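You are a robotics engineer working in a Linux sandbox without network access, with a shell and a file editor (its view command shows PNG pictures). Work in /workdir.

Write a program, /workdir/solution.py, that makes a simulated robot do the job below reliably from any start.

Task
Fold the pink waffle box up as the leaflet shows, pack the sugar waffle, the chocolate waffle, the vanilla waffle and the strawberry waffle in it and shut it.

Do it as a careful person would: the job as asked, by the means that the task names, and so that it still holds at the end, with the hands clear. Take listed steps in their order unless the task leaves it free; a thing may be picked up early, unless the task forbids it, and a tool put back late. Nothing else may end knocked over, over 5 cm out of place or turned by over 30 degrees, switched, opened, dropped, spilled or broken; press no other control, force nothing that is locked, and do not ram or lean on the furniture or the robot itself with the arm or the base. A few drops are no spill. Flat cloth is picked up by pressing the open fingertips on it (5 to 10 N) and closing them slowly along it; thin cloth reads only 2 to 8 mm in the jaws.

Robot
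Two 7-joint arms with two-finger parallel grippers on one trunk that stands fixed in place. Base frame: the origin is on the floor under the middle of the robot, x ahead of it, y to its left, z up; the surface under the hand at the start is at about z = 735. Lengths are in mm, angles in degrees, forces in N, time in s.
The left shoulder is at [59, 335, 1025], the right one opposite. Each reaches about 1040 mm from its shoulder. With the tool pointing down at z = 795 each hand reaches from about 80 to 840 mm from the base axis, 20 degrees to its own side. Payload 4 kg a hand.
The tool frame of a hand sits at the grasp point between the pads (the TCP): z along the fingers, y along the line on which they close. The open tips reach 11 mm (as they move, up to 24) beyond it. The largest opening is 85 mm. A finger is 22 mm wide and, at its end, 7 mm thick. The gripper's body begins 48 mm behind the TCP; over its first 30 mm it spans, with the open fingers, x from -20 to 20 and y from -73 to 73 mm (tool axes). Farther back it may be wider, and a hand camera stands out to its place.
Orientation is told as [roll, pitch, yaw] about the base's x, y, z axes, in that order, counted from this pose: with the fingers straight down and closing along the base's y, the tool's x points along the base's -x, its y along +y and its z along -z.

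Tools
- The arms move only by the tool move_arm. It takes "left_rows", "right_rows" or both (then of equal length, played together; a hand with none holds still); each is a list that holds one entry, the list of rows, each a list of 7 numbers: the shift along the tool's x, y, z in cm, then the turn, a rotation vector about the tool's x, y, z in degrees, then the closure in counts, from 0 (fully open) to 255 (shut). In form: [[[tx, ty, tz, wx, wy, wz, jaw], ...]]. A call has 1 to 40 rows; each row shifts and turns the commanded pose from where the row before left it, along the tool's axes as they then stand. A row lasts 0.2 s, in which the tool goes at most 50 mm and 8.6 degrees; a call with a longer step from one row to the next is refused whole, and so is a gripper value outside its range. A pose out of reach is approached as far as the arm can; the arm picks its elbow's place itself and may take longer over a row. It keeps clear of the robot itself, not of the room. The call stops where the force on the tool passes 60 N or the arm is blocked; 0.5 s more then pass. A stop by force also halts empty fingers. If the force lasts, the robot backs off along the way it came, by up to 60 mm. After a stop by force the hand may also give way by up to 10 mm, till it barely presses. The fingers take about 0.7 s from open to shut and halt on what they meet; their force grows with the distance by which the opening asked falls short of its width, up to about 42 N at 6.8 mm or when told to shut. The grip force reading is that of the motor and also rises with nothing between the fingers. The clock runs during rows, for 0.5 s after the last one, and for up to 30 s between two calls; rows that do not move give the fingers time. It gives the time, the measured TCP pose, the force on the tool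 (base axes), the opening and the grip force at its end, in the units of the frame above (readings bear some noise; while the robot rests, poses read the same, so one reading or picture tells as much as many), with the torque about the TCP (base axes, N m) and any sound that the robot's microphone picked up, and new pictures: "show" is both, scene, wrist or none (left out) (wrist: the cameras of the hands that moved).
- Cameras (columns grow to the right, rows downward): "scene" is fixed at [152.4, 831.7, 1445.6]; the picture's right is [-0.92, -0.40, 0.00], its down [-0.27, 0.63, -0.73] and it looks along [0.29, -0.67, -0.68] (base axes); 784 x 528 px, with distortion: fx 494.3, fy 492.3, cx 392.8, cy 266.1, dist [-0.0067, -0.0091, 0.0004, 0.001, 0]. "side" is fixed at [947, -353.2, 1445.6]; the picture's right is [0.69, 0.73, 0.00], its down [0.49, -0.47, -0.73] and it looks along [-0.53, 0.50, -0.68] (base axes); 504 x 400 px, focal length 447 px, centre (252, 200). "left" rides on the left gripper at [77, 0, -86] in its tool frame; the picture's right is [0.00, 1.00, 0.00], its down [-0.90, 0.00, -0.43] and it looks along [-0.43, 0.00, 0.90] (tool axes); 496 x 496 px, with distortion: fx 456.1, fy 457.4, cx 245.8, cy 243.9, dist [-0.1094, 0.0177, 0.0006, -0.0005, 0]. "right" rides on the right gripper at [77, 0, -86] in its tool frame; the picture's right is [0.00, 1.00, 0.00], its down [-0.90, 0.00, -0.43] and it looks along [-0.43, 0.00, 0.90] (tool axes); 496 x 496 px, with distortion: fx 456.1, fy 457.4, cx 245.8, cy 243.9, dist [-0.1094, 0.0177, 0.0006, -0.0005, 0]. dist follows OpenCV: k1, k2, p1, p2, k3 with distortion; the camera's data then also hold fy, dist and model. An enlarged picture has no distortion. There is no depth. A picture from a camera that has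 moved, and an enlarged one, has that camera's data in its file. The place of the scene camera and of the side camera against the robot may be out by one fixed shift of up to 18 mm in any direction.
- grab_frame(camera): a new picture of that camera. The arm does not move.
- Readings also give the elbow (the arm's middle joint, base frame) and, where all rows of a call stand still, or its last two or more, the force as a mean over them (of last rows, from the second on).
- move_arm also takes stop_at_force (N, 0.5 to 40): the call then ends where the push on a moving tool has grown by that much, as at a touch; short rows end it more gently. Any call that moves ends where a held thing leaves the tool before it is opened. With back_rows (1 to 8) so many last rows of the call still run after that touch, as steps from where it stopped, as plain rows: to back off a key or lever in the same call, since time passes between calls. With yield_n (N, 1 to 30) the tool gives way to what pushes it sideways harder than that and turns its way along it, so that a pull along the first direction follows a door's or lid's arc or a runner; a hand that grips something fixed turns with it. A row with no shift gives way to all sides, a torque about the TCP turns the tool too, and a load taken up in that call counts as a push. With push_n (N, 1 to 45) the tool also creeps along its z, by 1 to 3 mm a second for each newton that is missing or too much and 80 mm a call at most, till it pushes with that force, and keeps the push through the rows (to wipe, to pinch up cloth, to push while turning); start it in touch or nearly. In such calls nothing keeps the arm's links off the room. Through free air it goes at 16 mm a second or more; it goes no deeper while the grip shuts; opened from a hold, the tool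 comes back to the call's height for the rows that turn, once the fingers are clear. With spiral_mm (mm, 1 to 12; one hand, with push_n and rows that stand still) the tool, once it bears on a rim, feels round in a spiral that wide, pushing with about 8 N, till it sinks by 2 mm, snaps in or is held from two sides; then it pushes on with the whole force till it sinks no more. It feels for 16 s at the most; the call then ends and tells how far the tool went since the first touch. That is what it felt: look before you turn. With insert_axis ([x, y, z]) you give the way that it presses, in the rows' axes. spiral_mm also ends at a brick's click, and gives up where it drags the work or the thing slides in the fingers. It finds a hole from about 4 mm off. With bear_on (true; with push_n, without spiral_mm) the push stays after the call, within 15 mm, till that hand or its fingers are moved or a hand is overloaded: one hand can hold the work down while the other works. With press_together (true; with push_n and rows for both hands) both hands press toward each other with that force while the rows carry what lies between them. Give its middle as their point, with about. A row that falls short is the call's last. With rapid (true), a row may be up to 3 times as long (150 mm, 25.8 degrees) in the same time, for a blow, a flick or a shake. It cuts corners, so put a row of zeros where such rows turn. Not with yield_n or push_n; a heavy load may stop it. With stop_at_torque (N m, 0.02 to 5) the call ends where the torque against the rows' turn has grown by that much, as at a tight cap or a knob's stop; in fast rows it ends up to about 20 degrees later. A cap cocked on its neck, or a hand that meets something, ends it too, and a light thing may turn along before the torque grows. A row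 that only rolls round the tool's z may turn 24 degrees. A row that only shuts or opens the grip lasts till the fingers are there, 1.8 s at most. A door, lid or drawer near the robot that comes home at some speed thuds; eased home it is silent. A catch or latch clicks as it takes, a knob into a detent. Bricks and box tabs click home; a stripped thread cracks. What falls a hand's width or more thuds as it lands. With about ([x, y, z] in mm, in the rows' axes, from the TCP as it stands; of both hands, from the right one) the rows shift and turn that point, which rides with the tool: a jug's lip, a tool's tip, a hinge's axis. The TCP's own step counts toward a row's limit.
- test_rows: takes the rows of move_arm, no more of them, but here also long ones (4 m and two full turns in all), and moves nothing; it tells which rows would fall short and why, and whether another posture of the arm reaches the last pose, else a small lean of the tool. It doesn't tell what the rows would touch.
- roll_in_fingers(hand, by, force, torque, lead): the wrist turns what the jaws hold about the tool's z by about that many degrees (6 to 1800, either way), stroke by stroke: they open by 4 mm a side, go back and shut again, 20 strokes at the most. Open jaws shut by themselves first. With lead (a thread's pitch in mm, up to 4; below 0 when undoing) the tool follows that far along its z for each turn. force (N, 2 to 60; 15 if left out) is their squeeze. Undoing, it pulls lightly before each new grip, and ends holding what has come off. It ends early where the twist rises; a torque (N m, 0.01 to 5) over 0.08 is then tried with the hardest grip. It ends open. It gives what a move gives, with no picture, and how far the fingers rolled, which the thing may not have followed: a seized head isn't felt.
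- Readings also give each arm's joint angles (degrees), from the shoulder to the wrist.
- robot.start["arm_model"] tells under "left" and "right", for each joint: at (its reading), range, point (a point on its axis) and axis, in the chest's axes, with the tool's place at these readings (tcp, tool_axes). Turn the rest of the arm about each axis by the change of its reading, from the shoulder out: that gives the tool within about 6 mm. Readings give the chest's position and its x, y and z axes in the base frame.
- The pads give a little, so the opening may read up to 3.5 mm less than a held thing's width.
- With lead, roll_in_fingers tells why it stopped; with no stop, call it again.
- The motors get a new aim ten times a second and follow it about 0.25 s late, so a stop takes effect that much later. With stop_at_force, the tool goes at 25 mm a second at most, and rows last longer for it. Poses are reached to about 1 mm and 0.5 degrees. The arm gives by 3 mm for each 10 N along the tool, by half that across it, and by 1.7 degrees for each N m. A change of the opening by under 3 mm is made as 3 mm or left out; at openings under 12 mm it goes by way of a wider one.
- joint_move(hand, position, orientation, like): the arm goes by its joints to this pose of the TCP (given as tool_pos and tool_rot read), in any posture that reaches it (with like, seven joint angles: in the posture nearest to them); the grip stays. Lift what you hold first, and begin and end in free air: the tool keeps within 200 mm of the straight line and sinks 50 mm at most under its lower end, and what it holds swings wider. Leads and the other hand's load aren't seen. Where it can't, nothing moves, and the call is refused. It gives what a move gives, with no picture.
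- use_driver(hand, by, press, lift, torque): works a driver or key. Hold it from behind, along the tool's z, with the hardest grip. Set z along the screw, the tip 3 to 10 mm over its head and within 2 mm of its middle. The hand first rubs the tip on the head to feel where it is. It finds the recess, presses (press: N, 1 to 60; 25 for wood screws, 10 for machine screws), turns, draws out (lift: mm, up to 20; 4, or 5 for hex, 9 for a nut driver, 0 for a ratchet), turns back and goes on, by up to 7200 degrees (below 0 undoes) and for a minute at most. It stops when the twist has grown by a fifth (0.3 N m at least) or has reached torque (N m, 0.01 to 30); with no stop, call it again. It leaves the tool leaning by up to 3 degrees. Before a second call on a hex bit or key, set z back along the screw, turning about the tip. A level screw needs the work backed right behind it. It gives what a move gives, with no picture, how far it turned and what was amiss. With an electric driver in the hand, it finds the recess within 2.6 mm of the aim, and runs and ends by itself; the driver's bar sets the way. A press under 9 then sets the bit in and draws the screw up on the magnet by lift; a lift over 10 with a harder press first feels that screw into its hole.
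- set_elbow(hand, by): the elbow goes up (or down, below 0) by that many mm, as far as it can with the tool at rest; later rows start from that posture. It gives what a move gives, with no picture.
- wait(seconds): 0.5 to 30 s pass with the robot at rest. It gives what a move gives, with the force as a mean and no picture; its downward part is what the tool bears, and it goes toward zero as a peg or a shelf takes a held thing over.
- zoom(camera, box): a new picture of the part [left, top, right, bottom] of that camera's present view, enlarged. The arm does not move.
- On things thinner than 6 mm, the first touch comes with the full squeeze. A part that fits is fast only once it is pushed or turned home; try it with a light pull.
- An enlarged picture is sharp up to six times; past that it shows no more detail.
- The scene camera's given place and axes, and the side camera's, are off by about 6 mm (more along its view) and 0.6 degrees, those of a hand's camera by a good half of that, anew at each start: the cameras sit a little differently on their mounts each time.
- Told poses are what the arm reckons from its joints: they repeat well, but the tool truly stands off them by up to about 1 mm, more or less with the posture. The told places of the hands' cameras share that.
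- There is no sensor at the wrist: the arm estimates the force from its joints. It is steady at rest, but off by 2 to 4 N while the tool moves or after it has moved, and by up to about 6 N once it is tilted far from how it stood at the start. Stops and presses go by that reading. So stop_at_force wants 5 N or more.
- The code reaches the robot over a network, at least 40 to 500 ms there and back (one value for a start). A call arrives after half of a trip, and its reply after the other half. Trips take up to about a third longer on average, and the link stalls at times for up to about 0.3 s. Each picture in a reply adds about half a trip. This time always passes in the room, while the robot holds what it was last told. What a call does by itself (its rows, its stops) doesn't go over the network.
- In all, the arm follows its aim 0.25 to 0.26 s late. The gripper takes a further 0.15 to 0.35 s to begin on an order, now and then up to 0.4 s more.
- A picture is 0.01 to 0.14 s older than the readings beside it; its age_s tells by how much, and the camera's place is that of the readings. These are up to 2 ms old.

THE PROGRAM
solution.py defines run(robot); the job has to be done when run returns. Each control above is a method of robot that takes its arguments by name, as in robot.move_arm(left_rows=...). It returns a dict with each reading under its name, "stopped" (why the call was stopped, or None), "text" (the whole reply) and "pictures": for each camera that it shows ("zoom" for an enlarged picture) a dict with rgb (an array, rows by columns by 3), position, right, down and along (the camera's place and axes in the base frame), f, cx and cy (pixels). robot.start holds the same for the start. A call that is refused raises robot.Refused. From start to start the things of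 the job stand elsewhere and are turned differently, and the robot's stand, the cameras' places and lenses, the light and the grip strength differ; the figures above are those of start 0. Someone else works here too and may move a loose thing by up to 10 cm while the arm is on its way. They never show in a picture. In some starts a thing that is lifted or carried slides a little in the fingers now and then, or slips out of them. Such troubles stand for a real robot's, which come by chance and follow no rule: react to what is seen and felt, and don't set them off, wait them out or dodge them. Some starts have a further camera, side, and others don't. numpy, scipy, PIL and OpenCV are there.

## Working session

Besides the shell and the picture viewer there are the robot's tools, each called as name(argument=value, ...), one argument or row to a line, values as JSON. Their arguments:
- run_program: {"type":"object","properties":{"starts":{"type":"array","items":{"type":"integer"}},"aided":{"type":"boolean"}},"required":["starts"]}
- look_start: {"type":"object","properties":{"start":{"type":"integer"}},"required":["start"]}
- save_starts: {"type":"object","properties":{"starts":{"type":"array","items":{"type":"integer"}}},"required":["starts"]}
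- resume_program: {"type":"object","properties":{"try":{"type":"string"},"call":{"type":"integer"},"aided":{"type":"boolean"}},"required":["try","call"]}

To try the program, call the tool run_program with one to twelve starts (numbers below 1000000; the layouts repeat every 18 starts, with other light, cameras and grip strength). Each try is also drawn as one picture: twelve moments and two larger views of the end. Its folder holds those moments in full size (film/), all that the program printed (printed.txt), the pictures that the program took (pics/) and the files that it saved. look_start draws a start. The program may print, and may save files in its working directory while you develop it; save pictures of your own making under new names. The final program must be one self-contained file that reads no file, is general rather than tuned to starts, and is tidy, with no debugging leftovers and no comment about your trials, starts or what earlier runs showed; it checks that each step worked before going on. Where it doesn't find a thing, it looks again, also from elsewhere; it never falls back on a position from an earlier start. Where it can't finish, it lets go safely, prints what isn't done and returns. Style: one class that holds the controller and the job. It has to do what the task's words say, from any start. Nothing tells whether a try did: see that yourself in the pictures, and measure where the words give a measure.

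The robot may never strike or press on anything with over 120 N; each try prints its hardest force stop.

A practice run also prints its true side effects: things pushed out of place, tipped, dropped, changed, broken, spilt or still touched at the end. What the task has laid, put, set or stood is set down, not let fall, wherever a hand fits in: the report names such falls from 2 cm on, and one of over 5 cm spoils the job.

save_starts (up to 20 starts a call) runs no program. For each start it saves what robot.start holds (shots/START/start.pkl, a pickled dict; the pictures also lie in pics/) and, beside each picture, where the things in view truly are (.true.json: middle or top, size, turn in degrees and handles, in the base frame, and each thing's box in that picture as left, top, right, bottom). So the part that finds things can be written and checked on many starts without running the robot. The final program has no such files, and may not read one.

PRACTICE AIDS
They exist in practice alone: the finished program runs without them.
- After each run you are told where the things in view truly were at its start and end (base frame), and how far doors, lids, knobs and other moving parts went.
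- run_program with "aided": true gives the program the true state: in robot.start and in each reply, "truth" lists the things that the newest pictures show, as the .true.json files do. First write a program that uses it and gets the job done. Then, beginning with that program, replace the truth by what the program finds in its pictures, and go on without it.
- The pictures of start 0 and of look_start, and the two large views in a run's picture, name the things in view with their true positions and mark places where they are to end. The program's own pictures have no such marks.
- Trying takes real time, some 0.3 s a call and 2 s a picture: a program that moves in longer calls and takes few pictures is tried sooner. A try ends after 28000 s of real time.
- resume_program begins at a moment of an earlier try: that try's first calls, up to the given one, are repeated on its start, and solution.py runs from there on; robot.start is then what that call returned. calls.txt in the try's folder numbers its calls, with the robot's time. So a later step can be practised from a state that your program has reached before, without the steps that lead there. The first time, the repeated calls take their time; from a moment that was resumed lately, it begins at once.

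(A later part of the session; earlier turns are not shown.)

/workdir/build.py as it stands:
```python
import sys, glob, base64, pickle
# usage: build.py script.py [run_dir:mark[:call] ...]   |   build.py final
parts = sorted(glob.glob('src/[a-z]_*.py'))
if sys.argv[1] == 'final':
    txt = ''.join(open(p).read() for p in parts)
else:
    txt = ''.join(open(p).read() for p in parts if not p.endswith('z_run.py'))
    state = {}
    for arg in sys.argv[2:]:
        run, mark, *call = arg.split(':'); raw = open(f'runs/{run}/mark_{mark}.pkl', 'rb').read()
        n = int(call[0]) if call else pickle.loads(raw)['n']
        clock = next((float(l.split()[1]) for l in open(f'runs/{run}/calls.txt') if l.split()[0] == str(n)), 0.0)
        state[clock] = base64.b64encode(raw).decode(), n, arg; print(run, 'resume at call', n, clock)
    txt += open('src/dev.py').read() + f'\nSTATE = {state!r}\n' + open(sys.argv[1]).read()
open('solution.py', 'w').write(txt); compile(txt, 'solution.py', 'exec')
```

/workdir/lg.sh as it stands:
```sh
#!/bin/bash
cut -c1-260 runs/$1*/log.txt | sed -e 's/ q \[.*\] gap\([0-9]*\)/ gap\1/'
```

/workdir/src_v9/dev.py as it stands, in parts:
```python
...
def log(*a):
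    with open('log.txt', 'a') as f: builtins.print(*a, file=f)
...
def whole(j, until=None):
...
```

resume_program(
  try="097_start5007",
  call=155,
  aided=true,
)

```text
start 5007: the program ran to its end; ended at 323 s after 38 calls; force stops 0; side effects: none; picture: runs/099_start5007/film.png
truly, at the start (base frame, mm): pink waffle box middle [447.0, 351.0, 736.0], turned 9.0 degrees; sugar waffle middle [344.0, -9.0, 749.0], turned 174.0 degrees; pink waffle box inside top [447.0, 352.0, 737.0], turned 9.0 degrees; chocolate waffle middle [333.0, -84.0, 749.0], turned 169.0 degrees; vanilla waffle middle [457.0, -25.0, 749.0], turned 171.0 degrees; strawberry waffle middle [446.0, -100.0, 749.0], turned 175.0 degrees; pink waffle box right side middle [576.0, 371.0, 736.0], turned to 0.0 degrees (shut 90.0, open 0.0); waffle tray middle [395.0, -54.0, 741.0], turned 82.0 degrees; pink waffle box front wall middle [464.0, 242.0, 736.0], turned to -0.0 degrees (shut 90.0, open 0.0); pink waffle box back wall middle [430.0, 459.0, 736.0], turned to -0.0 degrees (shut 90.0, open 0.0); pink waffle box right back ear middle [559.0, 479.0, 736.0], turned to 0.0 degrees (shut 90.0, open 0.0); pink waffle box right front ear middle [593.0, 260.0, 736.0], turned to -0.0 degrees (shut 90.0, open 0.0); pink waffle box wall top middle [468.0, 215.0, 736.0], turned to -0.0 degrees (shut 90.0, open 0.0); pink waffle box inner wall middle [472.0, 189.0, 736.0], turned to -0.0 degrees (shut 90.0, open 0.0); pink waffle box left side middle [318.0, 331.0, 736.0], turned to 0.0 degrees (shut 90.0, open 0.0); waffle box leaflet middle [792.0, 295.0, 868.0], turned -91.0 degrees
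truly, at the end (base frame, mm): pink waffle box middle [444.0, 284.0, 736.0], turned 0.0 degrees; sugar waffle middle [344.0, -9.0, 749.0], turned 174.0 degrees; pink waffle box inside top [444.0, 286.0, 738.0], turned 0.0 degrees; chocolate waffle middle [333.0, -84.0, 749.0], turned 169.0 degrees; vanilla waffle middle [457.0, -25.0, 749.0], turned 171.0 degrees; strawberry waffle middle [446.0, -100.0, 749.0], turned 175.0 degrees; pink waffle box wall top middle [444.0, 201.0, 785.0], turned to 84.7 degrees (shut 90.0, open 0.0); pink waffle box front wall middle [444.0, 198.0, 761.0], turned to 89.4 degrees (shut 90.0, open 0.0); pink waffle box inner wall middle [444.0, 204.0, 761.0], turned to 94.4 degrees (shut 90.0, open 0.0); pink waffle box lid middle [443.0, 500.0, 736.0], turned to 0.0 degrees (shut 90.0, open 0.0); pink waffle box lid flap middle [443.0, 601.0, 736.0], turned to 0.0 degrees (shut 90.0, open 0.0); pink waffle box right side middle [551.0, 284.0, 761.0], turned to 89.0 degrees (shut 90.0, open 0.0); pink waffle box left side middle [337.0, 284.0, 761.0], turned to 89.0 degrees (shut 90.0, open 0.0); pink waffle box back wall middle [444.0, 394.0, 736.0], turned to -0.0 degrees (shut 90.0, open 0.0); pink waffle box right lid wing middle [565.0, 503.0, 736.0], turned to 0.1 degrees (shut 90.0, open 0.0); pink waffle box left lid wing middle [322.0, 503.0, 736.0], turned to 0.2 degrees (shut 90.0, open 0.0)
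truly, parts that move: pink waffle box right side turns from 90 (shut) to 0 (open) degrees: 0 at the start, 0 to 142.4 on the way, 89 at the end; pink waffle box front wall turns from 90 (shut) to 0 (open) degrees: -0 at the start, -0.1 to 90.6 on the way, 89.4 at the end; pink waffle box back wall turns from 90 (shut) to 0 (open) degrees: -0 at the start, -0.3 to 1 on the way, -0 at the end; pink waffle box right back ear turns from 90 (shut) to 0 (open) degrees: 0 at the start, -13.7 to 148.5 on the way, 86 at the end; pink waffle box right front ear turns from 90 (shut) to 0 (open) degrees: -0 at the start, -13.7 to 146.8 on the way, 89.6 at the end; pink waffle box wall top turns from 90 (shut) to 0 (open) degrees: -0 at the start, -0 to 99.8 on the way, 84.7 at the end; pink waffle box inner wall turns from 90 (shut) to 0 (open) degrees: -0 at the start, -0 to 107.7 on the way, 94.4 at the end; pink waffle box left side turns from 90 (shut) to 0 (open) degrees: 0 at the start, 0 to 143 on the way, 89 at the end
```

resume_program(
  try="097_start5013",
  call=155,
  aided=true,
)

```text
start 5013: the program ran to its end; ended at 364 s after 53 calls; force stops 0; side effects: none; picture: runs/100_start5013/film.png
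truly, at the start (base frame, mm): pink waffle box middle [389.0, 276.0, 736.0], turned -5.0 degrees; sugar waffle middle [453.0, -194.0, 749.0], turned -25.0 degrees; pink waffle box inside top [389.0, 278.0, 737.0], turned -5.0 degrees; chocolate waffle middle [487.0, -126.0, 749.0], turned -30.0 degrees; vanilla waffle middle [351.0, -143.0, 749.0], turned -28.0 degrees; strawberry waffle middle [385.0, -75.0, 749.0], turned -24.0 degrees; pink waffle box right side middle [519.0, 264.0, 736.0], turned to 0.0 degrees (shut 90.0, open 0.0); pink waffle box right front ear middle [509.0, 152.0, 736.0], turned to -0.0 degrees (shut 90.0, open 0.0); pink waffle box front wall middle [379.0, 167.0, 736.0], turned to -0.0 degrees (shut 90.0, open 0.0); pink waffle box right back ear middle [529.0, 373.0, 736.0], turned to 0.0 degrees (shut 90.0, open 0.0); waffle tray middle [419.0, -135.0, 741.0], turned -117.0 degrees; pink waffle box wall top middle [376.0, 140.0, 736.0], turned to -0.0 degrees (shut 90.0, open 0.0); waffle box leaflet middle [736.0, 289.0, 868.0], turned -95.0 degrees; pink waffle box back wall middle [399.0, 386.0, 736.0], turned to -0.0 degrees (shut 90.0, open 0.0); pink waffle box inner wall middle [374.0, 113.0, 736.0], turned to -0.0 degrees (shut 90.0, open 0.0); pink waffle box left side middle [259.0, 288.0, 736.0], turned to 0.0 degrees (shut 90.0, open 0.0)
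truly, at the end (base frame, mm): pink waffle box middle [472.0, 228.0, 736.0], turned 0.0 degrees; sugar waffle middle [453.0, -194.0, 749.0], turned -25.0 degrees; pink waffle box inside top [472.0, 229.0, 737.0], turned 0.0 degrees; chocolate waffle middle [487.0, -126.0, 749.0], turned -30.0 degrees; vanilla waffle middle [351.0, -143.0, 749.0], turned -28.0 degrees; strawberry waffle middle [385.0, -75.0, 749.0], turned -24.0 degrees; pink waffle box wall top middle [472.0, 145.0, 785.0], turned to 84.4 degrees (shut 90.0, open 0.0); pink waffle box front wall middle [472.0, 142.0, 761.0], turned to 89.4 degrees (shut 90.0, open 0.0); pink waffle box inner wall middle [472.0, 148.0, 762.0], turned to 94.7 degrees (shut 90.0, open 0.0); pink waffle box lid middle [472.0, 443.0, 736.0], turned to -0.0 degrees (shut 90.0, open 0.0); pink waffle box lid flap middle [472.0, 545.0, 736.0], turned to -0.0 degrees (shut 90.0, open 0.0); pink waffle box left side middle [366.0, 228.0, 761.0], turned to 88.9 degrees (shut 90.0, open 0.0); pink waffle box right side middle [579.0, 228.0, 761.0], turned to 88.9 degrees (shut 90.0, open 0.0); pink waffle box back wall middle [472.0, 338.0, 736.0], turned to 0.0 degrees (shut 90.0, open 0.0); pink waffle box left lid wing middle [351.0, 447.0, 736.0], turned to 0.2 degrees (shut 90.0, open 0.0); pink waffle box right lid wing middle [593.0, 447.0, 736.0], turned to 0.0 degrees (shut 90.0, open 0.0)
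truly, parts that move: pink waffle box right side turns from 90 (shut) to 0 (open) degrees: 0 at the start, 0 to 141.9 on the way, 88.9 at the end; pink waffle box right front ear turns from 90 (shut) to 0 (open) degrees: -0 at the start, -12.6 to 145.3 on the way, 89.6 at the end; pink waffle box front wall turns from 90 (shut) to 0 (open) degrees: -0 at the start, -0 to 90.7 on the way, 89.4 at the end; pink waffle box right back ear turns from 90 (shut) to 0 (open) degrees: 0 at the start, -12.5 to 145.8 on the way, 84.2 at the end; pink waffle box wall top turns from 90 (shut) to 0 (open) degrees: -0 at the start, -0 to 99.3 on the way, 84.4 at the end; pink waffle box back wall turns from 90 (shut) to 0 (open) degrees: -0 at the start, -0.2 to 1.2 on the way, 0 at the end; pink waffle box inner wall turns from 90 (shut) to 0 (open) degrees: -0 at the start, -0 to 107.2 on the way, 94.7 at the end; pink waffle box left side turns from 90 (shut) to 0 (open) degrees: 0 at the start, 0 to 145.1 on the way, 88.9 at the end
```

```bash
cd /workdir && cat > fr.sh <<'E'
#!/bin/bash
for p in "$@"; do for d in runs/${p}_*; do echo -n "$d "; grep -h "^== .* [rn]... wall ok\|^== .* far wall ok" $d/log.txt | grep -o " [fn]wa=[^ ]*" | tr -d '\n'; echo; ./lg.sh ${d#runs/} | sed -n '/LOOK rolled/,/HEARD/p' | grep " r tip\|LOOK\|PRINT\|HEARD" | sed 's/ lag.* F / F /; s/ gap[0-9]*//; s/STOP.*/slid/; s/^#[0-9]* [0-9]*s r tip//' | tr -s ' '; done; done
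E
chmod +x fr.sh; ./fr.sh 098 099 100
```

```text
runs/098_start4010 
 LOOK rolled [86.4, 80.1, 13.3, 91.6, 91.6, 84.8, 87.3]
 [ 2.6 -68.3 21.5] F [0.6 0.2 2.4] w38.4 g2.7 slid
 [ 1.5 -68.4 12.8] F [ 2.6 -1.7 5.3] w38.1 g3.9 
 [ 0.6 -83.1 13. ] F [ 3.3 3. -5.9] w8.1 g15.3 
 [ -0.4 -83. 10.9] F [-1.5 -2. 2.3] w8.7 g1.2 
 HEARD click, click
runs/099_start5007 
 LOOK rolled [88.2, 74.1, 16.5, 93.7, 93.7, 86.6, 86.6]
 [ 0.1 -66.9 11.3] F [ 1.2 -4.5 6.5] w38.8 g1.7 
 [ -1.5 -82.3 11.4] F [ 2.4 3.2 -8.3] w8.1 g28.4 
 [ 0.4 -82.3 9.5] F [ 1.5 -1.9 -0.3] w8.4 g0.8 
 HEARD click, click
runs/100_start5013 
 LOOK rolled [90.7, 74.5, 14.1, 96.9, 96.6, 86.9, 87.0]
 [ 1.5 -67. 11.4] F [-0.2 -1.1 6. ] w38.8 g2.2 
 [ 0.9 -82. 12. ] F [ 2.7 3.4 -5.1] w8.0 g10.1 
 [ 0.2 -82. 9.6] F [-0.7 0.2 1.2] w8.8 g1.2 
 HEARD click, click
```

```bash
cd /workdir && cat > exp_dw.py <<'E'
def script(j):
    f = j.fold_flap
    def g(hand, hinge, outward, length, angle, yaw): f(hand, hinge, outward, length, 145.0 if hinge[0] > 0 else 149.0, yaw, dwell=16.0 if hinge[0] > 0 else 7.0)
    j.fold_flap = g; j.mark = lambda n: None
    whole(j, 'near wall')
E
python3 build.py exp_dw.py 097_start4010:survey; grep "MARK survey" runs/097_start4010/log.txt
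```

```text
097_start4010 resume at call 20 39.8
@@ MARK survey call 20 clock 29.9
```

```bash
cd /workdir && ls && cat exp_dw.py && cat exp_retry.py && wc -l src/*.py
```

```text
build.py
col.py
col2.py
col3.py
col4.py
ed.py
exp.py
exp2.py
exp3.py
exp4.py
exp5.py
exp6.py
exp_b.py
exp_d.py
exp_dw.py
exp_front.py
exp_g.py
exp_h.py
exp_i.py
exp_j.py
exp_retry.py
exp_roll.py
fake.py
final_v9.py
fr.sh
frontstats.py
gr.py
gr2.py
handview.py
lay.py
leafscan.py
lg.sh
lib.py
off.py
old
p.sh
packed_sheet.py
pics
rect.py
rep.py
rep_all.py
runs
shots
solution.py
solution_baseline.py
solution_v6.py
src
src_baseline
src_v2
src_v3
src_v4
src_v5
src_v6
src_v7
src_v8
src_v9
st_.py
start0
t1.py
t10.py
t11.py
t12.py
t13.py
t14.py
t15.py
t16.py
t17.py
t2.py
t20.py
t21.py
t22.py
t23.py
t24.py
t25.py
t26.py
t3.py
t4.py
t5.py
t6.py
t7.py
t8.py
t9.py
view
def script(j):
    f = j.fold_flap
    def g(hand, hinge, outward, length, angle, yaw): f(hand, hinge, outward, length, 145.0 if hinge[0] > 0 else 149.0, yaw, dwell=16.0 if hinge[0] > 0 else 7.0)
    j.fold_flap = g; j.mark = lambda n: None
    whole(j, 'near wall')
def script(j):
    for c in ('side', 'right', 'left'): j.robot.grab_frame(camera=c)
    j.box = j.true_box(); j.relief = {}
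    step = [s for s in j.plan() if s[0] == 'front wall'][0]; j.now = step[0]
    j.check(step[2]); j.fold(*step); print('ok', j.clicks)
  293 src/a_head.py
  182 src/b_arm.py
  260 src/c_see.py
  173 src/d_fold.py
  138 src/dev.py
  100 src/e_lid.py
  137 src/f_pack.py
  165 src/g_job.py
   18 src/z_run.py
 1466 total
```

```bash
cd /workdir && cat src/d_fold.py
```

```text
    # ---------------------------------------------------------------- folding

    def flap_poses(self, hinge, outward, yaw, opening):
        """Gives a function for the poses of a hand that works on a flap with the sides of its two fingers.

        Its arguments: how far the fingers' near sides stand out from the crease, the height of their tips,
        by how much the first finger is higher than the second, and by how much it is nearer to the crease.
        """
        outward = turn(UP, self.box[2]) @ [*outward, 0.0]
        along = np.cross(UP, outward)
        span = opening + PAD_THICKNESS

        def pose(out, height, higher=0.0, nearer=0.0):
            axes = turn(outward, np.degrees(higher / span)) @ turn(UP, np.degrees(nearer / span)) @ self.axes(yaw)
            point = self.at(*hinge, height) + outward * (out + PAD_HALF_WIDTH)
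            return point - tip_reach(opening) * axes[:, 2], axes

        return pose, outward

    def catch_edge(self, hand, pose, outward, length, opening, push=9.0, height=70.0):
        """Gets the fingers' sides behind the edge of a flap that lies flat on the table.

        One finger bears on the edge and lifts it by friction; then the other, still down on the table,
        takes the edge over well above its tip. Gives the table's height, the edge's distance from the
        crease, and the rows of that handover.
        """
        lead = 5.0
        self.travel(hand, *pose(length + 10, 5.0, -0.8, lead), opening, height)
        free = self.force(hand)
        self.move(hand, [pose(length + 10, -5.0, -0.8, lead)], step=2.5, stop_at_force=6.0)
        floor = self.pose(hand)[0][2] - pose(length + 10, 0.0, -0.8, lead)[0][2] - 0.4
        out = length + lead / 2 - push * GIVE_SIDEWAYS
        self.move(hand, [pose(length + 8, floor, -0.8, lead), pose(out, floor, -0.8, lead)], step=2.5)
        for _ in range(2):
            missing = push - (self.force(hand) - free) @ outward
            if abs(missing) < 2.0:
                break
            out -= np.clip(missing * GIVE_SIDEWAYS, -4, 4)
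            self.move(hand, [pose(out, floor, -0.8, lead)], step=2.5)
        way = [pose(out - 0.4 * t, floor + 3.5 * t, -0.8 + 7 * t, lead) for t in np.linspace(0.25, 1, 4)]
        way += [pose(out - 0.4, floor + 3.5, 6.2, lead * t) for t in np.linspace(0.5, -1, 4)]
        way += [pose(out - 1.0 - 0.5 * t, floor + 3.5 + 2.5 * t, 6.2 * (1 - t), -lead) for t in np.linspace(0.33, 1, 3)]
        return floor, out - lead / 2 + push * GIVE_SIDEWAYS, way

    def fold_flap(self, hand, hinge, outward, length, angle, yaw, opening=70.0, dwell=7.0):
        """Folds a flat flap over to this angle and keeps it there till the crease has set."""
        pose, outward = self.flap_poses(hinge, outward, yaw, opening)
        floor, edge, way = self.catch_edge(hand, pose, outward, length, opening)
        overlap = 9.0
        for a in np.arange(25.0, 86.0, 6.0):
            squeeze = np.interp(a, [25, 45, 85], [6.5, 5.0, 1.0])
            way.append(pose(length * cos(a) + (edge - length) - squeeze, floor + length * sin(a) - overlap))
        radius = length - overlap - 2
        over = [pose(radius * cos(a) + (edge - length) - 1.0 * sin(a), floor + 1 + radius * sin(a) + 0.5 * cos(a))
                for a in np.linspace(92, angle, 2 + int((angle - 92) / 8))]
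        self.move(hand, way + over)
        self.rest(dwell)
        self.move(hand, over[::-2] + [pose(18.0, floor + radius), pose(18.0, floor + length + 12)])

    def fold_ear(self, hand, side, end, axes):
        """Swings an ear inward with one finger, while the other backs its side wall from outside."""
        angle = 146.0

        def pose(a, opening, gap=0.0):
            pushing = min(1.0, a / 90.0)
            inward = 40 * sin(a) - (gap + 10.0) * (1 - pushing) - PAD_THICKNESS * (a <= 90) * pushing
            along = 40 * cos(a) + PAD_HALF_WIDTH * pushing
            middle = self.at(side * (HALF_X - inward + opening / 2), end * (EAR_Y + along), 17.0)
            return (*self.tip_at(middle, axes, opening), opening)

        def backed(a):
            return max(40 * sin(a) + 2.0, 16.0)

        self.travel(hand, *pose(0.0, 22.0, 14.0), height=70.0)
        way = [pose(a, 22.0) for a in (0.0, 15.0, 30.0)] + [pose(30.0, opening) for opening in (29.0, 36.0, 43.0, 50.0, 50.0)]
        way += [pose(a, 50.0) for a in np.linspace(45, 105, 5)]
        way += [pose(a, backed(a) + 6 * (angle - a) / (angle - 105)) for a in np.linspace(105, angle, 5)[1:]]
        self.move(hand, way)
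        self.rest(4.5)
        self.move(hand, [pose(120.0, 50.0), pose(100.0, 50.0), pose(80.0, 50.0), pose(62.0, 50.0)])

    def raise_front(self, hand):
        """Lifts the front wall, with the rim and the inner wall that hang on it, off the table and stands it up."""
        length, opening = WALL + RIM + INNER, 60.0
        pose, outward = self.flap_poses((0, -HALF_Y), (0, -1), -90.0, opening)
        floor, edge, way = self.catch_edge(hand, pose, outward, length, opening, push=7.0)
        for a in np.arange(11.0, 88.0, 4.0):
            radius = np.interp(a, [10, 30], [length - 1, length - 3])
            squeeze = np.interp(a, [10, 45, 85], [5.0, 4.0, 1.0])
            overlap = np.interp(a, [10, 50, 85], [9.0, 11.0, 18.0])
            way.append(pose(radius * cos(a) + (edge - length) - squeeze, floor + radius * sin(a) - overlap))
        self.move(hand, way)
        self.rest(2.0)
        self.move(hand, [pose(40.0, 70.0), pose(100.0, 55.0), pose(115.0, 55.0)], step=20.0)

    def straddle(self, outer, height, opening, lean=0.0):
        """The pose of a hand across the front wall, given the y of its outer finger's pad."""
        return (*self.tip_at(self.at(0, outer + opening / 2 * cos(lean), height), self.axes(0, -8, lean), opening), opening)

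    def roll_front(self, hand, highest=np.inf):
        """Rolls the inner wall over the ears with one finger, till the other has come down outside the front wall."""
        way = [(-196.0, 62.0), (-164.0, 74.0)] + [(-129 + 38 * cos(a) - PAD_THICKNESS, 51 + 33 * sin(a)) for a in np.linspace(95, 0, 9)]
        self.travel(hand, *self.straddle(-236.0, 55.0, 46.0), height=55.0)
        self.move(hand, [self.straddle(y, min(z, highest), 46.0) for y, z in way], step=12.0)

    def regain_front(self, hand):
        """Stands a rolled front wall that has sprung back up again, with one finger over its inner wall."""
        self.travel(hand, *self.straddle(-175.0, 20.0, 40.0, -35.0), height=70.0)
        way = [self.straddle(-125.0, 20.0, 40.0, -35.0), self.straddle(-88.0, 32.0, 40.0, -35.0)]
        self.move(hand, way + [self.straddle(-88.0, 32.0, 40.0, lean) for lean in np.linspace(-30, 0, 7)], step=8.0)

    def pinch_front(self, hand):
        """Pinches the inner wall against the front wall, rising so that its tabs ride over the floor, and then holds it loosely."""
        outer = -HALF_Y - CARD / 2
        place, axes = self.aim[hand]
        way = [(np.r_[place[:2], self.straddle(outer, 36.0, 46.0)[0][2]], axes), self.straddle(outer, 30.0, 38.0)]
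        for _ in range(3):
            if not self.move(hand, way + [self.straddle(outer, 8.0, 38.0)], step=5.0, stop_at_force=22.0):
                raise RuntimeError("the fingers met something at the front wall")
            way = [self.straddle(outer, 8.0, opening) for opening in np.linspace(34, 4, 7)]
            self.move(hand, way + [self.straddle(outer + 2.0, height, 4.0) for height in (8, 8, 10, 12, 14, 16, 16, 16)])
            if 5.0 < self.reading[hand + "_width"] < 10.5:
                self.pinched = True
                self.move(hand, [self.straddle(outer + 2.0, 9.0, 4.0)] * 2 + [self.straddle(outer, 9.0, 8.3)] * 4)
                return
            way = [self.straddle(outer, 16.0, 38.0)] * 4
        raise RuntimeError("the inner wall did not come round")

    def lock_front(self):
        """Presses the rim down beside the pinch, till the inner wall's two tabs have clicked into their slots; that squares the sides."""
        self.lift_off(LEFT)
        axes = self.axes(90, 18)
        aside, over = (self.tip_at(self.at(85, y, WALL + 13), axes, 0.0) for y in (60, RIM / 2 - HALF_Y))
        self.travel(LEFT, *aside, 0.0, height=70.0)
        self.move(LEFT, [over] * 2, step=25.0)
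        for force in (15.0, 25.0, 38.0):
            if self.clicks < 2:
                self.move(LEFT, [(over[0] - 36.0 * UP, axes)], step=3.0, stop_at_force=force)
        self.move(LEFT, [over, aside], step=20.0)
        self.move(RIGHT, [(*self.aim[RIGHT], 30.0)] * 4 + [self.straddle(-97.5, 80.0, 30.0)])
        self.angles.update(dict.fromkeys(("far wall", "near wall", "far front ear", "near front ear"), 89.5))

    def make_wall(self, side):
        self.hold(RIGHT, -70 if side > 0 else 30, 0, self.axes(-90, 0, -20), against=(0 if side > 0 else 3, 0))
        self.fold_flap(LEFT, (side * HALF_X, 0), (side, 0), WALL, 145.0, 0.0)

    def make_ears(self, end):
        """Swings in those of the two ears at this end of the box that are not yet in."""
        if end > 0:
            self.hold(RIGHT, 0, -35, self.axes(-90, 0, -20), push=20.0)
        else:
            self.hold(LEFT, 0, 88, self.axes(0, 10), push=20.0)
        for side, name in ((1, "far"), (-1, "near")):
            if end > 0 and self.angles[name + " back ear"] < 60.0:
                self.fold_ear(LEFT, side, end, self.axes(90))
            if end < 0 and self.angles[name + " front ear"] < 60.0:
                self.fold_ear(RIGHT, side, end, self.axes(-90, 0, -12 if side > 0 else 0))

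    def make_front(self):
        self.hold(LEFT, 0, 88, self.axes(0, 10))
        self.clicks = 0
        if not self.pinched and self.angles["front wall"] < 43.0:
            self.raise_front(RIGHT)
            self.roll_front(RIGHT)
        elif not self.pinched:
            self.roll_front(RIGHT, highest=68.0)
        elif self.angles["front wall"] < 70.0:
            self.regain_front(RIGHT)
        else:
            self.travel(RIGHT, *self.straddle(-97.5, 62.0, 46.0), height=70.0)
        self.pinch_front(RIGHT)
        self.lock_front()
```

resume_program(
  try="097_start4010",
  call=20,
  aided=true,
)

```text
start 4010: the program ran to its end; ended at 162 s after 66 calls; force stops 0; side effects: none; picture: runs/101_start4010/film.png
truly, at the start (base frame, mm): pink waffle box middle [423.0, 200.0, 736.0], turned -26.0 degrees; sugar waffle middle [478.0, -133.0, 749.0], turned 70.0 degrees; pink waffle box inside top [424.0, 202.0, 737.0], turned -26.0 degrees; chocolate waffle middle [408.0, -105.0, 749.0], turned 65.0 degrees; vanilla waffle middle [435.0, -239.0, 749.0], turned 67.0 degrees; strawberry waffle middle [365.0, -210.0, 749.0], turned 71.0 degrees; waffle tray middle [422.0, -172.0, 741.0], turned -22.0 degrees; pink waffle box right side middle [541.0, 144.0, 736.0], turned to 0.0 degrees (shut 90.0, open 0.0); pink waffle box right back ear middle [588.0, 243.0, 736.0], turned to 0.0 degrees (shut 90.0, open 0.0); pink waffle box right front ear middle [493.0, 43.0, 736.0], turned to -0.0 degrees (shut 90.0, open 0.0); pink waffle box back wall middle [471.0, 300.0, 736.0], turned to -0.0 degrees (shut 90.0, open 0.0); pink waffle box front wall middle [376.0, 101.0, 736.0], turned to -0.0 degrees (shut 90.0, open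 0.0); waffle box leaflet middle [783.0, 145.0, 868.0], turned -79.0 degrees; pink waffle box wall top middle [364.0, 77.0, 736.0], turned to -0.0 degrees (shut 90.0, open 0.0); pink waffle box inner wall middle [353.0, 53.0, 736.0], turned to -0.0 degrees (shut 90.0, open 0.0); pink waffle box right lid wing middle [627.0, 345.0, 736.0], turned to 0.0 degrees (shut 90.0, open 0.0)
truly, at the end (base frame, mm): pink waffle box middle [473.0, 222.0, 736.0], turned 3.0 degrees; sugar waffle middle [478.0, -133.0, 749.0], turned 70.0 degrees; pink waffle box inside top [473.0, 223.0, 737.0], turned 3.0 degrees; chocolate waffle middle [408.0, -105.0, 749.0], turned 65.0 degrees; vanilla waffle middle [435.0, -239.0, 749.0], turned 67.0 degrees; strawberry waffle middle [365.0, -210.0, 749.0], turned 71.0 degrees; pink waffle box front wall middle [479.0, 112.0, 736.0], turned to 0.0 degrees (shut 90.0, open 0.0); pink waffle box wall top middle [480.0, 85.0, 736.0], turned to -0.0 degrees (shut 90.0, open 0.0); pink waffle box right front ear middle [587.0, 116.0, 760.0], turned to -0.6 degrees (shut 90.0, open 0.0); pink waffle box left front ear middle [365.0, 105.0, 760.0], turned to -11.9 degrees (shut 90.0, open 0.0); pink waffle box inner wall middle [481.0, 58.0, 736.0], turned to -0.0 degrees (shut 90.0, open 0.0); pink waffle box lid middle [461.0, 437.0, 736.0], turned to 0.0 degrees (shut 90.0, open 0.0); pink waffle box left side middle [365.0, 216.0, 761.0], turned to 86.7 degrees (shut 90.0, open 0.0); pink waffle box lid flap middle [456.0, 538.0, 736.0], turned to 0.0 degrees (shut 90.0, open 0.0); pink waffle box right side middle [581.0, 227.0, 761.0], turned to 85.2 degrees (shut 90.0, open 0.0); pink waffle box left lid wing middle [340.0, 434.0, 736.0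], turned to 0.1 degrees (shut 90.0, open 0.0)
truly, parts that move: pink waffle box right side turns from 90 (shut) to 0 (open) degrees: 0 at the start, 0 to 142.9 on the way, 85.2 at the end; pink waffle box right back ear turns from 90 (shut) to 0 (open) degrees: 0 at the start, -14.7 to 0 on the way, -0.6 at the end; pink waffle box right front ear turns from 90 (shut) to 0 (open) degrees: -0 at the start, -14.7 to -0 on the way, -0.6 at the end; pink waffle box back wall turns from 90 (shut) to 0 (open) degrees: -0 at the start, -0 to -0 on the way, -0 at the end; pink waffle box front wall turns from 90 (shut) to 0 (open) degrees: -0 at the start, -0 to -0 on the way, 0 at the end; pink waffle box wall top turns from 90 (shut) to 0 (open) degrees: -0 at the start, -0 to -0 on the way, -0 at the end; pink waffle box inner wall turns from 90 (shut) to 0 (open) degrees: -0 at the start, -0 to -0 on the way, -0 at the end; pink waffle box right lid wing turns from 90 (shut) to 0 (open) degrees: 0 at the start, 0 to 0 on the way, 0 at the end
```

```bash
cd /workdir && cat src/g_job.py && cat src/dev.py && cat build.py
```

```text
    # ---------------------------------------------------------------- room

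    def clearance(self, points):
        """For each set of points: the least distance to the leaflet's face and to the tray with its waffles."""
        leaflet, tray = within(self.leaflet, points), np.abs(within(self.tray, points))
        gaps = np.maximum(LEAFLET_SLOPE * leaflet[..., 2] - leaflet[..., 0], np.abs(leaflet[..., 1]) - LEAFLET_HALF_WIDTH - 25.0)
        return np.minimum(gaps, np.max(tray - TRAY - (6.0, 6.0, 18.0), -1)).min(-1)

    def margin(self, step, poses):
        """For each pose of the box: the room that the box and the hands have to spare in this step."""
        margin = self.clearance(placed(poses, self.box_points(floor=0.0)))
        for hand, x, y, z, yaw, lean, opening in STATIONS[step]:
            axes = attitude(yaw, 0.0, lean)
            tcp = np.array([x, y, z]) - tip_reach(opening) * axes[:, 2]
            reach = np.linalg.norm(placed(poses, [tcp - WRIST_TO_TCP * axes[:, 2]])[:, 0] - self.shoulder[hand], axis=1)
            room = self.clearance(placed(poses, tcp + hand_corners(opening) @ axes.T))
            lever = np.linalg.norm((placed(poses, [[x, y, z]])[:, 0] - self.shoulder[hand])[:, :2], axis=1) * (z == CARD)
            margin = np.min([margin, room, reach - SHORTEST_REACH, LONGEST_REACH - reach, PRESSING_REACH - lever], 0)
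        return margin

    def best_place(self, step):
        """A pose for the box that suits this step and as many of the next ones as may be, and has a free way to it."""
        stage, ideal = next(stage for stage in STAGES if step in stage[0])
        poses = np.add(ideal, grid(steps(60.0, 4.0), steps(160.0, 8.0), steps(12.0, 3.0)))
        margins = np.minimum.accumulate([self.margin(name, poses) for name in stage[stage.index(step):]])
        served = np.sum(margins > 3.0, 0)
        worth = 100.0 * served + np.minimum(margins[np.maximum(served - 1, 0), np.arange(len(poses))], 20.0)
        worth -= np.abs(poses - ideal) @ (0.1, 0.05, 0.7)
        points = self.box_points()
        least = min(self.clearance(placed(self.box, points)), 5.0) - 2.0
        for pose in poses[np.argsort(-worth)[:500]]:
            if self.clearance(placed(np.linspace(self.box, pose, 8), points)).min() > least:
                return pose
        raise RuntimeError(f"there is no room for the step '{step}'")

    def make_room(self, step):
        """Slides the box to a better place if this step can't be done well where it lies."""
        handle = next((handle for panel, (least, *handle) in HANDLES.items() if self.angles[panel] > least), None)
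        ideal = next(ideal for stage, ideal in STAGES if step in stage)
        for _ in range(2 if handle else 0):
            margin = self.margin(step, self.box[None])[0]
            askew = abs(self.box[2]) > 15.0 or self.box[0] < ideal[0] - 40.0
            if margin > 10.0 and not askew:
                return
            goal = self.best_place(step)
            no_better = margin > self.margin(step, goal[None])[0] - 6.0
            if no_better and (not askew or np.all(np.abs(goal - self.box) < (12.0, 25.0, 4.0))):
                return
            if handle[0] == LEFT:
                self.travel(RIGHT, np.array([goal[0] - 20.0, min(goal[1], self.box[1]) - 200.0, TABLE + 190.0]), attitude(-90, 0, -35))
            self.drag(handle, goal)
            self.check()

    # ---------------------------------------------------------------- the job

    def let_go(self):
        """Frees both hands from whatever they do; a waffle that is still held is set down first."""
        if self.carrying:
            self.carrying = False
            self.shift(RIGHT, (TABLE + LOWEST_HEIGHT + tip_reach(50.0) - self.aim[RIGHT][0][2]) * UP, step=5.0, stop_at_force=7.0)
        for hand in (LEFT, RIGHT):
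            if hand in self.relief:
                self.lift_off(hand)
            self.aim[hand] = self.pose(hand)
            self.move(hand, [(*self.aim[hand], min(FULL_OPENING, self.reading[hand + "_width"] + 12.0))])
            self.shift(hand, max(0.0, TABLE + 110.0 - self.aim[hand][0][2]) * UP)

    def stand_back(self):
        """Takes the hands off the box, to where their cameras look down on its body and on its lid."""
        for hand in list(self.relief):
            self.lift_off(hand)
        ways = [(LEFT, self.at(0, 230, 250), self.axes(90, 0, 25)), (RIGHT, self.at(0, -120, 235), self.axes(-90, 0, -35))]
        for hand, *pose in ways[::-1] if within(self.box, self.aim[RIGHT][0])[1] > 50.0 else ways:
            self.travel(hand, *pose, FULL_OPENING)

    def recover(self, trouble):
        """Gets both arms free and into their usual postures after a step has gone wrong."""
        print(f"Trying again: {trouble}.")
        self.let_go()
        self.stand_back()
        for hand in (LEFT, RIGHT):
            self.swing_to(hand, *self.aim[hand])

    def check(self, expected=()):
        """Looks at the box; tells whether these creases stand within their ranges (least, usual, most)."""
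        expected = dict(expected)
        self.angles.update({crease: usual for crease, (_, usual, _) in expected.items()})
        for _ in range(3):
            before = self.box
            self.stand_back()
            views = self.take()
            if self.locate_box(views, list(expected)) and np.linalg.norm(self.box - before) < 60.0:
                self.locate_neighbours(views)
                return all(least <= self.angles[crease] <= most for crease, (least, _, most) in expected.items())
        raise RuntimeError("the box is not to be made out")

    def look_round(self, aside):
        """Views of the blank from all sides, and of the tray and the leaflet beside it."""
        y = min(self.box[1] - 380.0, self.aim[LEFT][0][1] - 260.0) - aside
        self.swing_to(RIGHT, np.array([340.0, y, TABLE + 360.0]), attitude(-10.0))
        self.swing_to(LEFT, self.at(0, 90, 320), attitude(15.0))
        views = self.take(LEFT, RIGHT)
        for x, y, yaw in ((40, 200, 180), (0, 120, 265)):
            self.travel(LEFT, self.at(x, y, 320), attitude(yaw))
            views += self.take(LEFT)
        self.stand_back()
        views += self.take()
        self.travel(RIGHT, self.at(0, -100, 260), attitude(-170.0, 0.0, -20.0))
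        return views + self.take(RIGHT)

    def survey(self):
        """Finds the blank, with its lid toward the left, the tray and the leaflet, and trues the cameras on the blank."""
        views = [make_view(*item) for item in self.robot.start["pictures"].items()]
        for aside in (0.0, 80.0, 160.0):
            views = self.balance(views)
            self.box, _ = self.search(views, "pink", self.patch(views, "pink", 300.0), 170.0, 72.0, self.box_points(), step=18.0)
            self.fit_box(views, reaches=(25.0, 12.0))
            try:
                views = self.balance(views + self.look_round(aside))
                self.true_cameras(views)
                self.locate_neighbours(views)
                found = max(map(self.on_table_colour, views)) < 0.06 and self.tray is not None and self.leaflet is not None
                if found and self.clearance(placed(self.box, self.box_points())) > -60.0:
                    return
            except RuntimeError as trouble:
                print(f"Looking again: {trouble}.")
            self.mounts = {camera: np.zeros(6) for camera in self.mounts}
            self.tray = self.leaflet = None
            views = self.take()
        raise RuntimeError("the blank, the tray and the leaflet were not all found")

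    def fold(self, step, action, expected):
        """Does a step till the box shows its result."""
        for _ in range(4):
            try:
                self.make_room(step)
                action()
                if self.check(expected):
                    return
            except RuntimeError as trouble:
                self.recover(trouble)
                self.check(expected)
        raise RuntimeError(f"the step '{step}' did not succeed")

    def plan(self):
        """The steps of the job: their names, what does them, and the angles at which they leave their creases."""
        square, ear, wing, rolled = (78.0, 86.0, 110.0), (55.0, 88.0, 130.0), (80.0, 90.0, 110.0), (30.0, 90.0, 150.0)
        resting = {"floor": (-10.0, 38.0, 70.0), "back wall": (-10.0, 0.0, 70.0)}
        walls = [("far wall", lambda: self.make_wall(1), {"far wall": square}),
                 ("near wall", lambda: self.make_wall(-1), {"near wall": square})]
        if self.margin("far wall", self.box[None]) < min(0.0, self.margin("near wall", self.box[None])):
            walls.reverse()
        return walls + [
            ("back ears", lambda: self.make_ears(1), {"far back ear": ear, "near back ear": ear}),
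            ("front ears", lambda: self.make_ears(-1), {"far front ear": ear, "near front ear": ear}),
            ("front wall", self.make_front, {"front wall": (82.0, 90.0, 98.0), "rim": rolled, "inner wall": rolled}),
            ("back wall", self.make_back, ON_LID),
            ("far wing", lambda: self.make_wing(1), {**resting, "far wing": wing}),
            ("near wing", lambda: self.make_wing(-1), {**resting, "near wing": wing}),
            ("flap", self.make_flap, {**resting, "flap": (45.0, 60.0, 100.0)}),
            ("setting upright", self.set_upright, ON_FLOOR),
            ("packing", self.pack, {}),
            ("lid", self.shut_lid, {"back wall": (80.0, 88.0, 100.0), "lid": (84.0, 93.0, 130.0)}),
        ]

# ======================================================================== development only
import json, pickle, base64, time, traceback, builtins
np.set_printoptions(precision=1, suppress=True, linewidth=220)
PIV = {'right side': (106.3, 0), 'left side': (-106.3, 0), 'back wall': (0, 85.5), 'front wall': (0, -85.5)}
TRUE = {'far wall': 'right side', 'near wall': 'left side', 'far front ear': 'right front ear', 'far back ear': 'right back ear', 'near front ear': 'left front ear',
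        'near back ear': 'left back ear', 'rim': 'wall top', 'far wing': 'right lid wing', 'near wing': 'left lid wing', 'flap': 'lid flap'}
def log(*a):
    with open('log.txt', 'a') as f: builtins.print(*a, file=f)
def print(*a):
    builtins.print(*a); log('PRINT', *a)
def segd(a, b, c, d):
    t = np.linspace(0, 1, 25)[:, None]; return np.linalg.norm((a + t * (b - a))[:, None] - (c + t * (d - c))[None], axis=2).min()
class Spy:
    def __init__(s, robot):
        s.r = robot; s.start = dict(robot.start); s.Refused = robot.Refused; s.job = None; s.n = 0; s.truth = {}; s.note(robot.start)
    def note(s, r):
        for x in r.get('truth') or []: s.truth[x['name'].replace('pink waffle box ', '')] = dict(x, n=s.n)
    def __getattr__(s, name):
        f = getattr(s.r, name)
        def call(**k):
            r = f(**k); s.n += 1; j = s.job; s.note(r)
            open('texts.txt', 'a').write(f'### {s.n} {name}\n' + r['text'] + '\n')
            if name in ('move_arm', 'joint_move', 'set_elbow'):
                ch = []
                for h in (LEFT, RIGHT):
                    tcp, ax, pts, _ = j.kinematics(h, np.array(r[h + '_joint angles'])); ch.append([pts[1], pts[3], pts[5], tcp - 100 * ax[:, 2]])
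                gap = min(segd(*ch[0][a:a + 2], *ch[1][b:b + 2]) for a in range(3) for b in range(3))
                for h in (LEFT, RIGHT):
                    if h + '_rows' in k or k.get('hand') == h:
                        Rb = turn(UP, j.box[2]); p = np.array(r[h + '_tool_pos'])
                        R = Rotation.from_euler('xyz', r[h + '_tool_rot'], degrees=True).as_matrix() @ TOOL_DOWN
                        tip = Rb.T @ (p + tip_reach(min(85, r[h + '_width'])) * R[:, 2] - j.at(0, 0, 0))
                        log(f"#{s.n} {r['clock']:.0f}s {h[0]} tip", tip, 'lag', Rb.T @ (j.aim[h][0] - p), 'att', np.round(attitude_of(Rb.T @ R)).astype(int), 'F', Rb.T @ r[h + '_wrist_force'], f"w{r[h + '_width']} g{r[h + '_gripper_force']}", 'q', np.round(r[h + '_joint angles']).astype(int), f'gap{gap:.0f}', ('STOP ' + r['stopped'][:90] if 'as much as' not in r['stopped'] else 'touch') if r['stopped'] else '')
            if name not in ('grab_frame', 'zoom'):
                for l in r['text'].split('\n'):
                    if l.split(':')[0] not in r and ('allow a turn' not in l or 'out of reach' in l) and 'as much as' not in l or 'out of reach' in l: log('     >', l[:300])
            if r.get('heard'): log('     HEARD', r['heard'])
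            return r
        return call
class Dev(WaffleBoxJob):
    def joints(self, hand):
        return np.array(self.reading[hand + "_joint angles"], float)

    def kinematics(self, hand, joints):
        """The TCP, the tool axes, and each joint's point and axis at these joint angles."""
        arm = self.arms[hand]
        axes = np.array(self.reading["chest axes"], float).T
        shift = np.array(self.reading["chest position"], float)
        points, directions = [], []
        steps = Rotation.from_rotvec(np.radians(joints - arm["at"])[:, None] * np.array(arm["axis"])).as_matrix()
        for point, axis, step in zip(arm["point"], arm["axis"], steps):
            points.append(axes @ point + shift)
            directions.append(axes @ axis)
            axes = axes @ step
            shift = points[-1] - axes @ point
        return axes @ arm["tcp"] + shift, axes @ np.array(arm["tool_axes"]).T, np.array(points), np.array(directions)

    def true_box(s):
        T = s.robot.truth; b = T.get('pink waffle box')
        if not b: return None
        A = [(0, 0)]; P = [b['centre'][:2]]
        for k, v in PIV.items():
            if k in T and T[k]['n'] > b['n'] - 4: A.append(v); P.append(T[k]['pivot'][:2])
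        A = np.array(A, float); P = np.array(P, float)
        if b['centre'][2] > TABLE + 8 and 'back wall' in T: A = np.array([PIV['back wall']]); P = np.array([T['back wall']['pivot'][:2]])
        f = lambda x: np.r_[(A @ turn(UP, x[2])[:2, :2].T + x[:2] - P).ravel(), x[2] - b['yaw']]
        return least_squares(f, [*b['centre'][:2], b['yaw']]).x
    def true_angles(s):
        T = s.robot.truth
        A = {k: T[TRUE.get(k, k)]['now'] for k in PANELS if TRUE.get(k, k) in T and T[TRUE.get(k, k)]['n'] > s.robot.n - 5}
        if 'pink waffle box' in T:
            A['floor'] = round(float(np.degrees(np.arcsin(np.clip((T['pink waffle box']['centre'][2] - TABLE - 1) / HALF_Y, -1, 1)))), 1)
            if 'back wall' in A: A['back wall'] = round(A['back wall'] - A['floor'], 1)
        return A
    def take(s, *cams):
        views = super().take(*cams); s.shots += 1
        pickle.dump(dict(views=[dict(camera=v['camera'], lens=v['lens'], position=v['position'], axes=v['axes'], png=cv2.imencode('.png', v['rgb'])[1]) for v in views], truth=s.robot.truth, true_box=s.true_box(), true_angles=s.true_angles(), box=s.box, angles=dict(s.angles), mounts=dict(s.mounts), n=s.robot.n, step=s.now), open(f'shot_{s.robot.n:04d}.pkl', 'wb'))
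        return views
    def fit_box(s, *a, **k):
        s.agree = super().fit_box(*a, **k); return s.agree
    def locate_box(s, views, creases=()):
        t0 = time.process_time(); ok = super().locate_box(views, creases); t = s.true_box(); A = s.true_angles(); sh = lambda k: ''.join(w[0] for w in k.split()) + (k[-3] if ' w' in k else '') if ' ' in k else k
        log(f'== #{s.robot.n} {s.now} ok={ok} box', s.box, 'err', None if t is None else s.box - t, f'len {s.agree:.0f} wood', np.array([100 * s.on_table_colour(v) for v in views]).astype(int), ' '.join(f'{sh(k)}={s.angles[k]:.0f}/{A.get(k, "?")}' for k in PANELS if k in creases or abs(s.angles[k] - A.get(k, s.angles[k])) > 5), f'cpu{time.process_time() - t0:.1f}')
        return ok
    def locate_neighbours(s, views):
        old = s.tray, s.leaflet; super().locate_neighbours(views); T = s.robot.truth
        for k, a, b in (('waffle tray', old[0], s.tray), ('waffle box leaflet', old[1], s.leaflet)):
            t = T.get(k); t = t and (t['centre'][:2], t['yaw'])
            if a is not b or t != s.last.get(k): log('   ', k, b, 'true', t)
            s.last[k] = t
    def find_waffles(s, view, *a, **k):
        found = super().find_waffles(view, *a, **k); T = s.robot.truth
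        log('   waffles', *[f"{fl[:4]} {p} top {h:.0f} " + (f"err {np.r_[p[:2] - T[fl + ' waffle']['centre'][:2], wrap(p[2] - T[fl + ' waffle']['yaw'], 180), h + 725 - T[fl + ' waffle']['centre'][2]]}" if fl + ' waffle' in T else '') for p, h, fl in found])
        return found
    def drag(s, wall, goal):
        log('DRAG', wall, s.box, '->', goal); super().drag(wall, goal)
    def peek(s):
        for c in ('scene', 'side'):
            if c in s.mounts: s.robot.grab_frame(camera=c)
        t = s.true_box(); A = s.true_angles()
        if t is not None: log('     PEEK', np.r_[within(s.box, np.r_[t[:2], TABLE])[:2], t[2] - s.box[2]], {k: A[k] for k in s.watch if k in A}, 'rimz', s.robot.truth['wall top']['centre'][2] - TABLE, 'lid', within(s.box, np.array(s.robot.truth['lid']['centre'])), 'crease', within(s.box, np.array(s.robot.truth['back wall']['pivot'])))
    def move(s, *a, **k):
        ok = super().move(*a, **k)
        if s.inlid: s.peek()
        return ok
    peeks = (); inlid = False; watch = ('back wall', 'lid', 'flap', 'far wing', 'near wing')
    def shut_lid(s):
        s.inlid = s.now in s.peeks; super().shut_lid(); s.inlid = False
    def make_back(s):
        s.inlid = s.now in s.peeks; super().make_back(); s.inlid = False
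    def make_room(s, step):
        super().make_room(step); log('STEP', step, 'box', s.box, 'margin', s.margin(step, s.box[None]))
    def mark(s, name):
        st = {k: v for k, v in s.__dict__.items() if k not in ('robot', 'reading')}
        pickle.dump(dict(state=st, n=s.robot.n, reading={k: v for k, v in s.reading.items() if k not in ('pictures', 'truth', 'scene', 'side', 'left', 'right')}), open(f'mark_{name.replace(" ", "_")}.pkl', 'wb'))
        log(f'@@ MARK {name} call {s.robot.n} clock {s.reading["clock"]}')
def run(robot):
    key = min(STATE, key=lambda c: abs(c - robot.start['clock'])) if STATE else None
    saved = pickle.loads(base64.b64decode(STATE[key][0])) if STATE else None
    spy = Spy(robot)
    if saved: spy.start = {'pictures': {}, 'arm_model': saved['state']['arms'], **saved['reading'], **spy.start}; spy.n = STATE[key][1]
    j = Dev(spy); j.arms = spy.start['arm_model']; spy.job = j; j.done = []; j.shots = 0; j.now = 'survey'; j.last = {}
    if saved: j.__dict__.update(saved['state']); j.case = STATE[key][2]; j.aim = {h: j.pose(h) for h in (LEFT, RIGHT)} if spy.n != saved['n'] else j.aim
    try:
        script(j)
    except RuntimeError as e:
        print('TROUBLE', e)
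    except Exception:
        print(traceback.format_exc())
def whole(j, until=None):
    if not j.done:
        j.survey(); j.done.append('survey'); j.locate_box(j.take()); log('MOUNTS', {k: np.round(v, 2).tolist() for k, v in j.mounts.items()}); j.mark('survey')
    for step in j.plan():
        if step[0] not in j.done:
            j.now = step[0]; j.fold(*step); j.done.append(step[0]); j.mark(step[0])
            if step[0] == until: return
    print('ALL DONE, clicks', j.clicks)
import sys, glob, base64, pickle
# usage: build.py script.py [run_dir:mark[:call] ...]   |   build.py final
parts = sorted(glob.glob('src/[a-z]_*.py'))
if sys.argv[1] == 'final':
    txt = ''.join(open(p).read() for p in parts)
else:
    txt = ''.join(open(p).read() for p in parts if not p.endswith('z_run.py'))
    state = {}
    for arg in sys.argv[2:]:
        run, mark, *call = arg.split(':'); raw = open(f'runs/{run}/mark_{mark}.pkl', 'rb').read()
        n = int(call[0]) if call else pickle.loads(raw)['n']
        clock = next((float(l.split()[1]) for l in open(f'runs/{run}/calls.txt') if l.split()[0] == str(n)), 0.0)
        state[clock] = base64.b64encode(raw).decode(), n, arg; print(run, 'resume at call', n, clock)
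    txt += open('src/dev.py').read() + f'\nSTATE = {state!r}\n' + open(sys.argv[1]).read()
open('solution.py', 'w').write(txt); compile(txt, 'solution.py', 'exec')
```

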